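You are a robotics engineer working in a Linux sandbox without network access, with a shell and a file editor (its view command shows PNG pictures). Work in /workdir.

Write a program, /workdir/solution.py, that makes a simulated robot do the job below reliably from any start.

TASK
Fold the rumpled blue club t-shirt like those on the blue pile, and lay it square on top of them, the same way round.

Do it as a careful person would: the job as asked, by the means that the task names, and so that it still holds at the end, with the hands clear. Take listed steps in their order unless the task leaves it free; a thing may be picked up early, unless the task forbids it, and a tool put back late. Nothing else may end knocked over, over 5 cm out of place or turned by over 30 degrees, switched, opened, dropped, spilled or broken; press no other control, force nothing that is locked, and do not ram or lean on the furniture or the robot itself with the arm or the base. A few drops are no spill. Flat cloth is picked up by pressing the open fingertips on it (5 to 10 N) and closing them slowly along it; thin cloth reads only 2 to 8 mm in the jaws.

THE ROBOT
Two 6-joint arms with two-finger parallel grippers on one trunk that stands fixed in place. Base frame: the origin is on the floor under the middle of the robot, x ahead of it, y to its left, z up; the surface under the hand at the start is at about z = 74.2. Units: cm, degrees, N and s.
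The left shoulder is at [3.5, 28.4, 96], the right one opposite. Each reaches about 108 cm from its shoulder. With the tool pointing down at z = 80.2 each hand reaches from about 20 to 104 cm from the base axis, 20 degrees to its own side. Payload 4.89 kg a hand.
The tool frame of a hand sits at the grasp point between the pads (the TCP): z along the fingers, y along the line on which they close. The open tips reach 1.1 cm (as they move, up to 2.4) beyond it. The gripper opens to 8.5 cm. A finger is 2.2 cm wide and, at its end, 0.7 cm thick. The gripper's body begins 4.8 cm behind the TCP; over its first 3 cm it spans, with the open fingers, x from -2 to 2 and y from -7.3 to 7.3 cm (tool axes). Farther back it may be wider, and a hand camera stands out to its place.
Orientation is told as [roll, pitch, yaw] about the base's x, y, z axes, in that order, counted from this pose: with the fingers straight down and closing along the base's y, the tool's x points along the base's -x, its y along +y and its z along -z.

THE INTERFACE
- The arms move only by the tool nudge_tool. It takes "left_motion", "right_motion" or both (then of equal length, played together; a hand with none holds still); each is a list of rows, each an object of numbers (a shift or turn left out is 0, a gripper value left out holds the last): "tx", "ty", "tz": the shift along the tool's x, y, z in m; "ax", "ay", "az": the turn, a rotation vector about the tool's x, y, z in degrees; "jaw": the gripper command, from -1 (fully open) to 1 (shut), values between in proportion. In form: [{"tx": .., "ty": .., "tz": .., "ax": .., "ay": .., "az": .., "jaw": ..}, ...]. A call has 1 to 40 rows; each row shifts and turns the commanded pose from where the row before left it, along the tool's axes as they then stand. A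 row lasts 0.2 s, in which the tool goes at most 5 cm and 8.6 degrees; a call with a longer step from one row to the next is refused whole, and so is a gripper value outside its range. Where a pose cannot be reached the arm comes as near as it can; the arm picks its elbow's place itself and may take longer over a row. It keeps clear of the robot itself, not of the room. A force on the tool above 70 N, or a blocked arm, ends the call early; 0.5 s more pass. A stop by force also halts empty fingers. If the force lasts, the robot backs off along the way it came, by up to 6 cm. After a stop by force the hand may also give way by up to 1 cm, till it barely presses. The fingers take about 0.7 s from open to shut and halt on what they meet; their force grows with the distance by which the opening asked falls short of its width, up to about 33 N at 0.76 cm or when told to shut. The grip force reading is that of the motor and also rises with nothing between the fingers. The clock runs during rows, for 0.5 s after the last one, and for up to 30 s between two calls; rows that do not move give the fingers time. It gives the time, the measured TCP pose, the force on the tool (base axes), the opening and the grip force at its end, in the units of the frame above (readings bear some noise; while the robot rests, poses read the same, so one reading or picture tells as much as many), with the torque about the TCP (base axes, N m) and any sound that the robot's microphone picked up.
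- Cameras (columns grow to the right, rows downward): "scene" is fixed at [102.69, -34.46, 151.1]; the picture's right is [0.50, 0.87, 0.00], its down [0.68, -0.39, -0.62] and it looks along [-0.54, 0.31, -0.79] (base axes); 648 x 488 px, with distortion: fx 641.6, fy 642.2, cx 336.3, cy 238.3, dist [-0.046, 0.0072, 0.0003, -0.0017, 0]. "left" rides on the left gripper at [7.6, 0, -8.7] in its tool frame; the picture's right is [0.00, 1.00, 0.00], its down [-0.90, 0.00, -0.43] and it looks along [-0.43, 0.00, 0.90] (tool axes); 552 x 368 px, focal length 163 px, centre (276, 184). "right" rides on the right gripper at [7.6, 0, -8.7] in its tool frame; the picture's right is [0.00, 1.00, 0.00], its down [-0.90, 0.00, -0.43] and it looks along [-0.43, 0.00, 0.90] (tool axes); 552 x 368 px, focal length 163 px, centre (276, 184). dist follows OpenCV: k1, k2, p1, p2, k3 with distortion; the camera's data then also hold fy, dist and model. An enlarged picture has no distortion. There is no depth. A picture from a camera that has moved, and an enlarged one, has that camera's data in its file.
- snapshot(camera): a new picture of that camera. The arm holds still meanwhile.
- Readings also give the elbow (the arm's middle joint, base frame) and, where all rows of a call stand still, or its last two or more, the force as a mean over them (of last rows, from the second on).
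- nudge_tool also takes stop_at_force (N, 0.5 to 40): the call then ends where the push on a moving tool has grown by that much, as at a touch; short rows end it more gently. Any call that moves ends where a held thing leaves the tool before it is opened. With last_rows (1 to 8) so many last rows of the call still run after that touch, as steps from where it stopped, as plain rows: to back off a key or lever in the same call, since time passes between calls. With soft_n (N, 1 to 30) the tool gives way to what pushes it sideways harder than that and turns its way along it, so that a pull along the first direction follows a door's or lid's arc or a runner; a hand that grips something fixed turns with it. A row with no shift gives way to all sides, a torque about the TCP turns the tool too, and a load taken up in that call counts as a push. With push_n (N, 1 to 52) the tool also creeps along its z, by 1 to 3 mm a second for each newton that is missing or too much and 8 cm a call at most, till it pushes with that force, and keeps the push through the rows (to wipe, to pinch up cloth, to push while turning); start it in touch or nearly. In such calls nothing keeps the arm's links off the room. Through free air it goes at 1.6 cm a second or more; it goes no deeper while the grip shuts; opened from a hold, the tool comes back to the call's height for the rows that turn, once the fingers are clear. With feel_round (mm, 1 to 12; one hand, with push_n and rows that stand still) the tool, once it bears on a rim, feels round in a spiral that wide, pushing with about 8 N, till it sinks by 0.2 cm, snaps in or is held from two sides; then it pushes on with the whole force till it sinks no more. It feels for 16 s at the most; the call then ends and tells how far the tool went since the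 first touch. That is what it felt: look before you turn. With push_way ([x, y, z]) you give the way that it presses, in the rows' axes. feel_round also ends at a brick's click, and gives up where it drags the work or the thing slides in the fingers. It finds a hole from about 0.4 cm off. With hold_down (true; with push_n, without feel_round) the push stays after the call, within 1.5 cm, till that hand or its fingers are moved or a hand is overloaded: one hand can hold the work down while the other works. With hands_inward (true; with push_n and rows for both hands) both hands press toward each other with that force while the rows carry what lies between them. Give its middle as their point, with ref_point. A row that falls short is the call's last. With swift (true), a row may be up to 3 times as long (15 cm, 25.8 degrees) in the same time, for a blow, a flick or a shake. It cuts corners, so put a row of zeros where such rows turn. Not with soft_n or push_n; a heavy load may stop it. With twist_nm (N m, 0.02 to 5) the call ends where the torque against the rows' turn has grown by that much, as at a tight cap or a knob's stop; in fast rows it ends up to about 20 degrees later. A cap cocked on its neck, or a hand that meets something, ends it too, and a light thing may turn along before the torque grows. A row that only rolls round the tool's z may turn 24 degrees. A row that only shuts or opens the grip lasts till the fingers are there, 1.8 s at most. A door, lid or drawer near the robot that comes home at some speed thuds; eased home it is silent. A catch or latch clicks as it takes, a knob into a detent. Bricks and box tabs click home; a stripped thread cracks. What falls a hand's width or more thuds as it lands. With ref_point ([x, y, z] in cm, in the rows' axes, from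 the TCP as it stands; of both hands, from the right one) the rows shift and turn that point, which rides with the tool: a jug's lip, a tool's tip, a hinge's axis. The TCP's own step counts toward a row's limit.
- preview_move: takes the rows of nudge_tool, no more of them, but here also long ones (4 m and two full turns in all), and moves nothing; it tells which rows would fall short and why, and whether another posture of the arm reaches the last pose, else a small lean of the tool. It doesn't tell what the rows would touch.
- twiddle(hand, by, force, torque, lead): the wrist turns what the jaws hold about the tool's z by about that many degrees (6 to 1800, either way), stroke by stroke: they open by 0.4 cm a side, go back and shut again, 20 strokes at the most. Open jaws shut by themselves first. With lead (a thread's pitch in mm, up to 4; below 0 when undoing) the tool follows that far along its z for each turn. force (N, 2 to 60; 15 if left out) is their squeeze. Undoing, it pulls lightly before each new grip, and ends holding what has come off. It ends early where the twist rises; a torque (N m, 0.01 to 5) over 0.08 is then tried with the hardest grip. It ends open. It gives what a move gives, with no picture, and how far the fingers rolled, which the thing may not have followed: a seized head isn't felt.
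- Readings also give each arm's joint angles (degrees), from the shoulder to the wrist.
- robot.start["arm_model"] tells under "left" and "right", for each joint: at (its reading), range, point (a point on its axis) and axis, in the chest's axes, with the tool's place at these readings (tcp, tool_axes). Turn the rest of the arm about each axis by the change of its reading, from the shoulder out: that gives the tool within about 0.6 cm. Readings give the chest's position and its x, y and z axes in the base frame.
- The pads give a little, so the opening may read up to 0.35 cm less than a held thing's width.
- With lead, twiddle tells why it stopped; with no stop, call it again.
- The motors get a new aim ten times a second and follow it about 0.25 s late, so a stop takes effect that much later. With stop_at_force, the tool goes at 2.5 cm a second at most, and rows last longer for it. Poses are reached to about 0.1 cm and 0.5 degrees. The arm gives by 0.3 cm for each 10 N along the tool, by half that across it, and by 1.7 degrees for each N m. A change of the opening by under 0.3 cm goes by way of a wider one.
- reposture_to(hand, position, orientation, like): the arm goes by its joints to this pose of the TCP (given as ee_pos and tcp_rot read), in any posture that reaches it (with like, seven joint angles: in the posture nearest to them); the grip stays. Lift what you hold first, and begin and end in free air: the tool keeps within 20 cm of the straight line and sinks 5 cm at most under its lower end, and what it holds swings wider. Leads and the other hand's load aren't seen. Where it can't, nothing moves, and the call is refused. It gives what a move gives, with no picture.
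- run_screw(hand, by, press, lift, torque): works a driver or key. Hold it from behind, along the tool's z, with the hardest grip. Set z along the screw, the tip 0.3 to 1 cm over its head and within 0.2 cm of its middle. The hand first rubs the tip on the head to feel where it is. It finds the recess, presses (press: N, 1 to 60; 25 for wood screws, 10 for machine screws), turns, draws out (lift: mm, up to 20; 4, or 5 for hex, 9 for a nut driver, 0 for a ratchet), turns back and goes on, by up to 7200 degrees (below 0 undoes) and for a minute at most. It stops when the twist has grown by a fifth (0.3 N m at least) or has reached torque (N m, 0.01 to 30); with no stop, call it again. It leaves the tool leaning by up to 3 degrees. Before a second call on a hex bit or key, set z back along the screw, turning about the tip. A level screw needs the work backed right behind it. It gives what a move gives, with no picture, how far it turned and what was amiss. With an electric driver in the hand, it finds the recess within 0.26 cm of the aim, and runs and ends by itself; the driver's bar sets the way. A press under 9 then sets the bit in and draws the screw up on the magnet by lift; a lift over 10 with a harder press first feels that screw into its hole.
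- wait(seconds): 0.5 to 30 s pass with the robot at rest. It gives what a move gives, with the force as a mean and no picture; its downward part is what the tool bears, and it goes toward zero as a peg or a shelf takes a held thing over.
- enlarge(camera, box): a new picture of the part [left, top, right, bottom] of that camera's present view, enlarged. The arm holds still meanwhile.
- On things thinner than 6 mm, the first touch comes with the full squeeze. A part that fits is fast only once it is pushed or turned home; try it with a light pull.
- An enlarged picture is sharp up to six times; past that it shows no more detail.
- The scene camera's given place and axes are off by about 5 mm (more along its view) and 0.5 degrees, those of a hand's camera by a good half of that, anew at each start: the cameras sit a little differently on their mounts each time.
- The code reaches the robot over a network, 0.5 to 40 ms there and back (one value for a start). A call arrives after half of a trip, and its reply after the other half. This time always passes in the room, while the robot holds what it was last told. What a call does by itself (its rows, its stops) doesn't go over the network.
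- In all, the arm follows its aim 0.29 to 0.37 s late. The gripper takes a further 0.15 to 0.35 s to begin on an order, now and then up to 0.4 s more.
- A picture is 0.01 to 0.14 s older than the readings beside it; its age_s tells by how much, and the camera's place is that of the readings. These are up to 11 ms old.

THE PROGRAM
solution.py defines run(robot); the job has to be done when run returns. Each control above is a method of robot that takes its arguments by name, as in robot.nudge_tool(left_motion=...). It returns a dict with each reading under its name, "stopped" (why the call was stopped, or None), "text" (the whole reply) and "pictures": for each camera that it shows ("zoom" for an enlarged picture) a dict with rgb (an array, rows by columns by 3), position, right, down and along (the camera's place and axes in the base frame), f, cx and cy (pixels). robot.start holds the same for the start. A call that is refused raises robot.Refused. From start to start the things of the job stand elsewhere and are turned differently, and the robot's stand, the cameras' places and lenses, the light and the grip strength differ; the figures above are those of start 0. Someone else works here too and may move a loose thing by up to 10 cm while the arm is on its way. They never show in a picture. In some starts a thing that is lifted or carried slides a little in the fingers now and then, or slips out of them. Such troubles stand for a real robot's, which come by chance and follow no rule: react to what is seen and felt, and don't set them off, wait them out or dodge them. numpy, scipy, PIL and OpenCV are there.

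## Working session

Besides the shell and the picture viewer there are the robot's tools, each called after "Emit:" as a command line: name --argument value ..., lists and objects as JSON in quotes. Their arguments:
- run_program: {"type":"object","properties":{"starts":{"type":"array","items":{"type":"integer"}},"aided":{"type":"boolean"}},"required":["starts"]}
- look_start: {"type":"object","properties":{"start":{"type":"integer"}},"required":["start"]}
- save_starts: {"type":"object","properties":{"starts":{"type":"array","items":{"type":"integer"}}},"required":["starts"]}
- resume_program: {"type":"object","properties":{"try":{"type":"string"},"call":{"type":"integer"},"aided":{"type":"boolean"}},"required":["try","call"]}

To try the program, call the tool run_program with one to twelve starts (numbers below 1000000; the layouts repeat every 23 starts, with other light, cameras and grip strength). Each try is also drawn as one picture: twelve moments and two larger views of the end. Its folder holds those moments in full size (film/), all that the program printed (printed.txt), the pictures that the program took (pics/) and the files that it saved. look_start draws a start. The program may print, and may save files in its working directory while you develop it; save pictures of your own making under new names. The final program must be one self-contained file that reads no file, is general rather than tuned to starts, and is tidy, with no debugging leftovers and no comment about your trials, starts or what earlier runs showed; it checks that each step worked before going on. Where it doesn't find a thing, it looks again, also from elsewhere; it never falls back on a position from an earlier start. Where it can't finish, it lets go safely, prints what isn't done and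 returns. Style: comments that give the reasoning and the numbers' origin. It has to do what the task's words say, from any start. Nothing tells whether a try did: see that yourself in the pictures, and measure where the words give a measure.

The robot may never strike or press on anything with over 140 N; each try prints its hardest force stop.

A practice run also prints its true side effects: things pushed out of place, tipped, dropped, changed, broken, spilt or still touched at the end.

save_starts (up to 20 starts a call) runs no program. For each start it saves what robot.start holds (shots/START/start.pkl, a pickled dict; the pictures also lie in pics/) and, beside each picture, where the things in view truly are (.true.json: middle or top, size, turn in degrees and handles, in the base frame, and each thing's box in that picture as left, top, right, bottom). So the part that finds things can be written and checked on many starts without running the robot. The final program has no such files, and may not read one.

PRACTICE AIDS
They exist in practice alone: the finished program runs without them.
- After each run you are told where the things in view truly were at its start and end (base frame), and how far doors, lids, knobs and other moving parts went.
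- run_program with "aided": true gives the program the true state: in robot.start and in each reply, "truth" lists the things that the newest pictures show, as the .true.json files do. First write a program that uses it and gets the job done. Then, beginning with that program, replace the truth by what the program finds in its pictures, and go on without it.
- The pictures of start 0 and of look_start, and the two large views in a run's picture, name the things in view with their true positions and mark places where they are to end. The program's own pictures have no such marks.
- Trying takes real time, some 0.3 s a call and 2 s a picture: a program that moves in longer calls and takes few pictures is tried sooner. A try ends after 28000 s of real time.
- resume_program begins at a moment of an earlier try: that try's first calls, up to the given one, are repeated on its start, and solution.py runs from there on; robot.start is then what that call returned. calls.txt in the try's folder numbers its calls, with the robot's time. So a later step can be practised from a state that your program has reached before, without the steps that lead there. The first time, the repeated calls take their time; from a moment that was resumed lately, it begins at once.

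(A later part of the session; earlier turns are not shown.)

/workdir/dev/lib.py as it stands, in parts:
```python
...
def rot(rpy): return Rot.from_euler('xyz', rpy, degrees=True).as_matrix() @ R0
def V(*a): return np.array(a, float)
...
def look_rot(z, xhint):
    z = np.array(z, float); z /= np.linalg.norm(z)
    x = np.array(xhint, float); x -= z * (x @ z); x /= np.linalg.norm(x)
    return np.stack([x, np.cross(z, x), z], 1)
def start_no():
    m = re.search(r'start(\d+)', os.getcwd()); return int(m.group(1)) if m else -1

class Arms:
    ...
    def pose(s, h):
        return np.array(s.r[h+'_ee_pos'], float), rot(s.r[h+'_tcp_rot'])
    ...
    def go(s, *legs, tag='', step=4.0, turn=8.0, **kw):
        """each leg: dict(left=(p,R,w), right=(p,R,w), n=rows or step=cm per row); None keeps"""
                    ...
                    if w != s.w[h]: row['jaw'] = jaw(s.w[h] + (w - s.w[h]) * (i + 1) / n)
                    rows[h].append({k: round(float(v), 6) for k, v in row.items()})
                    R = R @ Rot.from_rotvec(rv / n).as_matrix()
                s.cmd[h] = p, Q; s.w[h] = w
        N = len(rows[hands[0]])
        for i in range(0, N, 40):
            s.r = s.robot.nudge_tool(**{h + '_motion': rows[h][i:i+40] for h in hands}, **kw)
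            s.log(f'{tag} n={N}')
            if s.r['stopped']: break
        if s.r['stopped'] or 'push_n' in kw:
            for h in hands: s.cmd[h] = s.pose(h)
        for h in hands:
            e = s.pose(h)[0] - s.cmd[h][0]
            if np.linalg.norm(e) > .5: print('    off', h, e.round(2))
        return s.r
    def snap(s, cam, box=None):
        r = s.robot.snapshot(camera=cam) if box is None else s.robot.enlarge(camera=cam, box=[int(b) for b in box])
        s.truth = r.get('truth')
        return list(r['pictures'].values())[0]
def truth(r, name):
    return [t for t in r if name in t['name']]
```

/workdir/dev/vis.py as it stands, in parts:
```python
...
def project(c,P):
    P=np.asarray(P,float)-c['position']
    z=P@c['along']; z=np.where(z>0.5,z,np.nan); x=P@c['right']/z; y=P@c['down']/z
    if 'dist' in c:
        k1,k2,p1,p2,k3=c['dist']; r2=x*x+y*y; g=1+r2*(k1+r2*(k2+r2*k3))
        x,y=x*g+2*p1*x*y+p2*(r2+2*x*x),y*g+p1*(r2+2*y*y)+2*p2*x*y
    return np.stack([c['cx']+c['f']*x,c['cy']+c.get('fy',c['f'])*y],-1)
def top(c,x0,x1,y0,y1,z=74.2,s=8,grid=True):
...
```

View /workdir/dev/m.png

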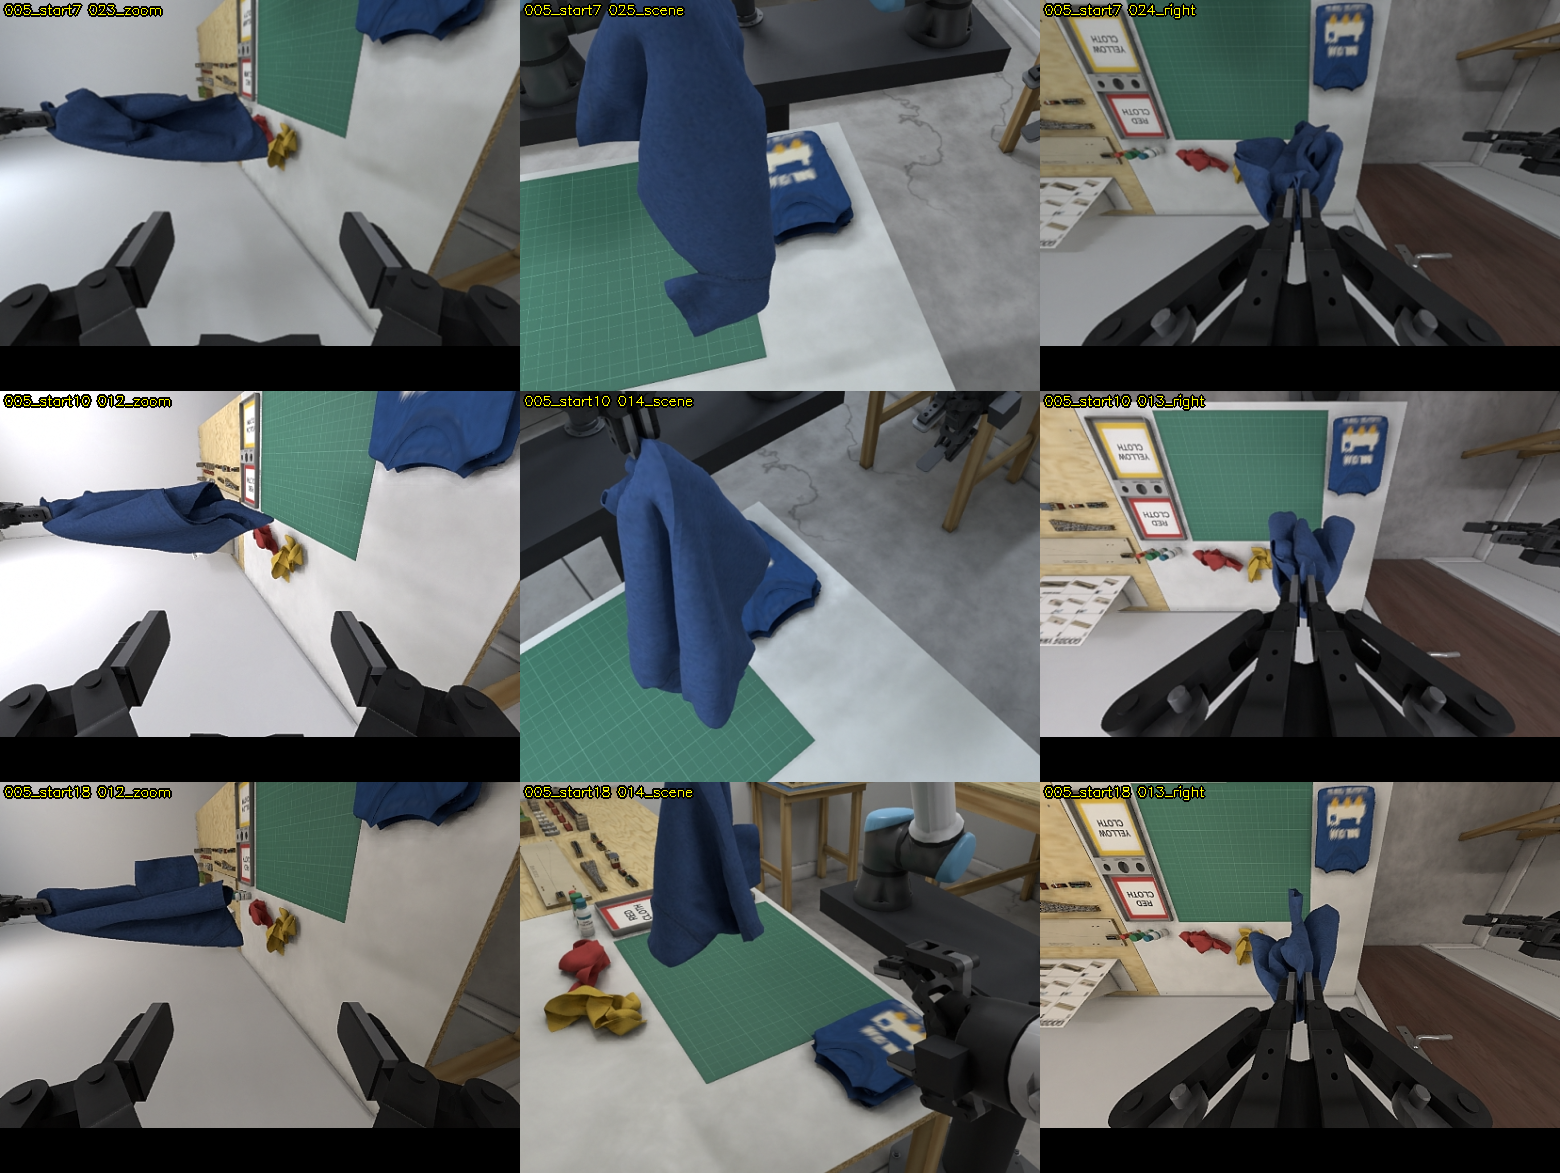

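```bash
cd /workdir; cat >> dev/lib.py <<'E'

J1 = {'left': V(6, 42, 96), 'right': V(6, -42, 96)}
SIDE = {'left': 1, 'right': -1}
def unit(v): v = np.array(v, float); return v / np.linalg.norm(v)
def ik(h, p, R):
    """joint angles (deg), and stretch (cm of 81.7)"""
    s = SIDE[h]; z = R[:, 2]; W = p - 24.2 * z - J1[h]
    r = np.hypot(W[0], W[1])
    if r < 14: return None
    phi = np.arctan2(W[1], W[0]) + s * np.arcsin(13.4 / r)
    ex = V(np.cos(phi), np.sin(phi), 0); ey = V(-np.sin(phi), np.cos(phi), 0)
    a5 = np.cross(z, ey); q5 = np.degrees(np.arccos(np.clip(-s * z @ ey, -1, 1)))
    if np.linalg.norm(a5) < 1e-3: return None
    a5 = unit(a5); w1 = W - 10 * a5; x, zz = w1 @ ex, w1[2]; d = np.hypot(x, zz)
    c3 = np.clip((d * d - 42.5**2 - 39.2**2) / (2 * 42.5 * 39.2), -1, 1); q3 = np.arccos(c3)
    q2 = np.arctan2(x, zz) - np.arctan2(39.2 * np.sin(q3), 42.5 + 39.2 * c3)
    q4 = q2 + q3 + np.arctan2(a5[2], a5 @ ex)
    q6 = s * np.arctan2(-np.cross(a5, -R[:, 0]) @ z, a5 @ -R[:, 0])
    return np.array([np.degrees(-s * phi), np.degrees(q2), np.degrees(q3), np.degrees(q4), q5, np.degrees(q6), d])
def aim(cam, target, xhint):
    R = look_rot(np.array(target, float) - cam, xhint)
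    return np.array(cam, float) - R @ V(7.6, 0, -8.7), R
def lean(h, p, yaw, lim=79.0, tmax=50):
    """tool down with this yaw, leaned about the closing axis as little as reach allows"""
    for t in sorted(range(-tmax, tmax + 1, 2), key=abs):
        R = rot([0, t, yaw]); q = ik(h, np.array(p, float), R)
        if q is not None and q[6] < lim: return R
    return None
def outward(h, p, yaw, lim=79.0):
    d = np.array(p, float) - J1[h]; ax = unit([-d[1], d[0], 0])
    for t in range(0, 91, 2):
        R = Rot.from_rotvec(-np.radians(t) * ax).as_matrix() @ rot([0, 0, yaw]); q = ik(h, np.array(p, float), R)
        if q is not None and q[6] < lim: return R
    return R
E
sed -i "s/            if s.r\['stopped'\]: break/            x = [l for l in s.r['text'].split('\\\\n') if not re.match('(left|right|chest|time)[_ ]', l)]\n            if x: print('    text', x)\n            if s.r['stopped']: break/" dev/lib.py
python3 - <<'E'
import sys; sys.path.insert(0,'/workdir/dev')
from lib import *
print(ik('left',V(68.61,17.09,100.06),rot([0,0,0])).round(1), [10.2, 25.3, 0.0, 79.7, 105.0, 90.0, 10.3])
print(ik('right',V(58.53,-34.71,104.9),rot([0,0,0])).round(1), [-6.7, 4.3, 0.0, 99.4, 103.7, 90.0, -6.8])
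print(ik('left',V(65.01, 15.0, 100.02),rot([-90,0,0.3])).round(1), [-10.4, 34.8, 0.0, 87.4, 32.1, 10.2, -90.2])
print(ik('right',V(82.25, 7.28, 90.08),rot([0,0,49.5])).round(1))
print(ik('right',V(62,-15,130),rot([0,0,0])).round(1))
for c in ([45,25,112],[40,20,112],[50,28,112]):
    p,R=aim(V(*c),V(62,-15,110),[-1,-.5,0]); print(p.round(1),ik('left',p,R).round(1))
E
grep -n "text" dev/lib.py
```

```text
[ 10.2  25.3  79.7 105.   90.   10.2  62.8] [10.2, 25.3, 0.0, 79.7, 105.0, 90.0, 10.3]
[ -6.7   4.4  99.3 103.7  90.   -6.7  52.9] [-6.7, 4.3, 0.0, 99.4, 103.7, 90.0, -6.8]
[-10.4  34.8  87.4  32.2  10.1 -90.   59.1] [-10.4, 34.8, 0.0, 87.4, 32.1, 10.2, -90.2]
[ 24.4  77.1   0.   77.1  90.  -25.1  81.9]
[13.3 22.7 38.3 61.  90.  13.3 77.2]
[ 55.4  20.  111.6] [-19.9  12.4 133.4 195.4   4.1  49.8  32.4]
[ 51.1  16.7 111.6] [-15.7  12.8 138.9 232.   16.6  80.4  28.8]
[ 59.7  21.7 111.5] [-20.1   6.7 108.8  55.4   5.2 -59.7  47.6]
56:            x = [l for l in s.r['text'].split('\n') if not re.match('(left|right|chest|time)[_ ]', l)]
57:            if x: print('    text', x)
```

```bash
cd /workdir; cat >> dev/lib.py <<'E'

import cv2
from vis import project, top
def blue(rgb):
    f = rgb.astype(np.float32); r, g, b = f[..., 0], f[..., 1], f[..., 2]
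    return (b > 1.55 * r + 4) & (b > 1.22 * g + 2)
def zoom_box(cam, P, pad=4):
    uv = project(cam, P); lo = np.nanmin(uv, 0) - pad; hi = np.nanmax(uv, 0) + pad
    return [max(lo[0], 0), max(lo[1], 0), min(hi[0], 552), min(hi[1], 368)]
def hand_cam(p, R):
    return dict(position=p + R @ V(7.6, 0, -8.7), right=R @ V(0, 1, 0), down=R @ V(-.9025, 0, -.4308), along=R @ V(-.4308, 0, .9025), f=162.8, cx=276, cy=184)
E
cat > solution.py <<'E'
import sys; sys.path.insert(0,'/workdir/dev')
from lib import *
from PIL import Image
def run(robot):
    print('clock', time.strftime('%H:%M:%S'))
    A = Arms(robot); s = start_no()
    t = truth(robot.start['truth'], 'club')[0]; c = V(*t['centre']); K = np.array(t['corners'])
    pl = truth(robot.start['truth'], 'folded'); O = V(*pl[0]['centre'][:2], 0) - [13, 10.1, 0] if pl else V(27, -11.4, 0)
    T = lambda u, v, z: O + [u, v, z]
    var = {7:'a', 10:'b', 16:'c', 18:'d', 30:'a', 33:'b', 39:'c', 41:'d', 53:'ac', 62:'bc', 64:'bd', 76:'ad'}[s]
    def pinch(h, p, yaw):
        R = lean(h, V(p[0], p[1], 86), yaw)
        A.go({h: ([p[0], p[1], 88], R, 4)}, tag='above')
        A.go({h: ([p[0], p[1], 78],)}, {h: ([p[0], p[1], 76.6],), 'n': 2}, {h: (None, None, 0)}, tag='pinch')
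    def tipat(k):
        k = 'abcd'.index(k); d = K[k] - c; d[2] = 0; d = unit(d)
        return K[k] - 2.0*d, (np.degrees(np.arctan2(d[1], d[0])) + 90) % 180 - 90
    def topview(name):
        A.go(dict(right=(T(18, -26, 118), [0,0,0], 4), left=([55, 40, 108], [0,0,0], 4)), tag='view')
        cam = hand_cam(*A.pose('right'))
        pic = A.snap('right', zoom_box(cam, [T(u, v, 74.2) for u in (-4, 50) for v in (4, -60)]))
        x0, x1, y0, y1 = O[0]-6, O[0]+54, O[1]-62, O[1]+8
        im = top(pic, x0, x1, y0, y1, z=74.8); Image.fromarray(im).save(name + '.png')
        m = blue(top(pic, x0, x1, y0, y1, z=74.8, grid=False)); m[:, :int(7.5*8)] &= (np.arange(m.shape[0]) < 27*8)[:, None]
        n, lab, st, _ = cv2.connectedComponentsWithStats(cv2.morphologyEx(m.astype(np.uint8), cv2.MORPH_OPEN, np.ones((5,5))))
        i, j = np.nonzero(lab == 1 + np.argmax(st[1:, 4]))
        print(name, 'area', len(i)/64)
        return np.stack([x1 - i/8, y1 - j/8], 1)
    def side(n):
        for i in range(n):
            if i: A.go(dict(right=(None, [0,0,-90+90*i]), turn=20), tag='turn', swift=True)
            cam = hand_cam(*A.pose('left')); q = A.cmd['right'][0]
            A.snap('left', zoom_box(cam, [q + [dx, dy, dz] for dx in (-12, 12) for dy in (-12, 12) for dz in (2, -55)]))
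    H = V(58, -30, 134)
    def hang(n):
        p = A.cmd['right'][0]
        A.go(dict(right=([p[0]-4, p[1]-3, 95],)), dict(right=(H, [0,0,-90] if n > 1 else [0,0,0]), left=aim(V(45, 5, 118), H - [0,0,25], [-1,-.4,0])), tag='lift')
        side(n)
    def lay():
        A.go(dict(right=(T(22, -47, 118), [0,0,0])), dict(right=(T(22, -36, 100),)), dict(right=(T(22, -20, 82),)), dict(right=(T(22, -3, 77.5),)), dict(right=(None, None, 4)), dict(right=(T(22, -3, 90),)), tag='lay')
    if len(var) == 1:
        A.go(dict(left=([55, 40, 108], [0,0,0])))
        pinch('right', *tipat(var))
        hang(3 if s < 23 else 1); lay()
        P = topview('top1')
        if s > 23:
            ctr = P.mean(0); q = P[np.argmin(P[:, 1])]; near = P[np.linalg.norm(P - q, axis=1) < 4].mean(0); d = unit(q - near)
            pinch('right', near, (np.degrees(np.arctan2(d[1], d[0])) + 90) % 180 - 90)
            hang(1); lay(); topview('top2')
    else:
        a, b = tipat(var[0]), tipat(var[1])
        A.go(dict(left=([55, 40, 108], [0,0,0])))
        pinch('right', *a); pinch('left', *b)
        pr, pl = A.cmd['right'][0], A.cmd['left'][0]
        A.go(dict(right=(pr + [-5,-3,20],), left=(pl + [-5,3,20],)), dict(right=(T(30, -30, 118), [0,0,0]), left=(T(30, -5, 118), [0,0,0])), tag='lift')
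        A.go(dict(right=(T(30, -50, 118),)), stop_at_force=3, tag='stretch')
        A.snap('scene'); A.snap('left'); A.snap('right')
        v = A.cmd['right'][0][1] - O[1] + 1
        A.go(*[dict(right=(T(u, v, z),), left=(T(u, -5, z),)) for u, z in ((40, 108), (30, 95), (15, 82), (2, 77.5))], dict(right=(None, None, 4), left=(None, None, 4)), dict(right=(T(2, v, 95),), left=(T(2, -5, 95),)), tag='lay')
        topview('top1')
    print('clock', time.strftime('%H:%M:%S'))
E
```

```text
(no output)
```

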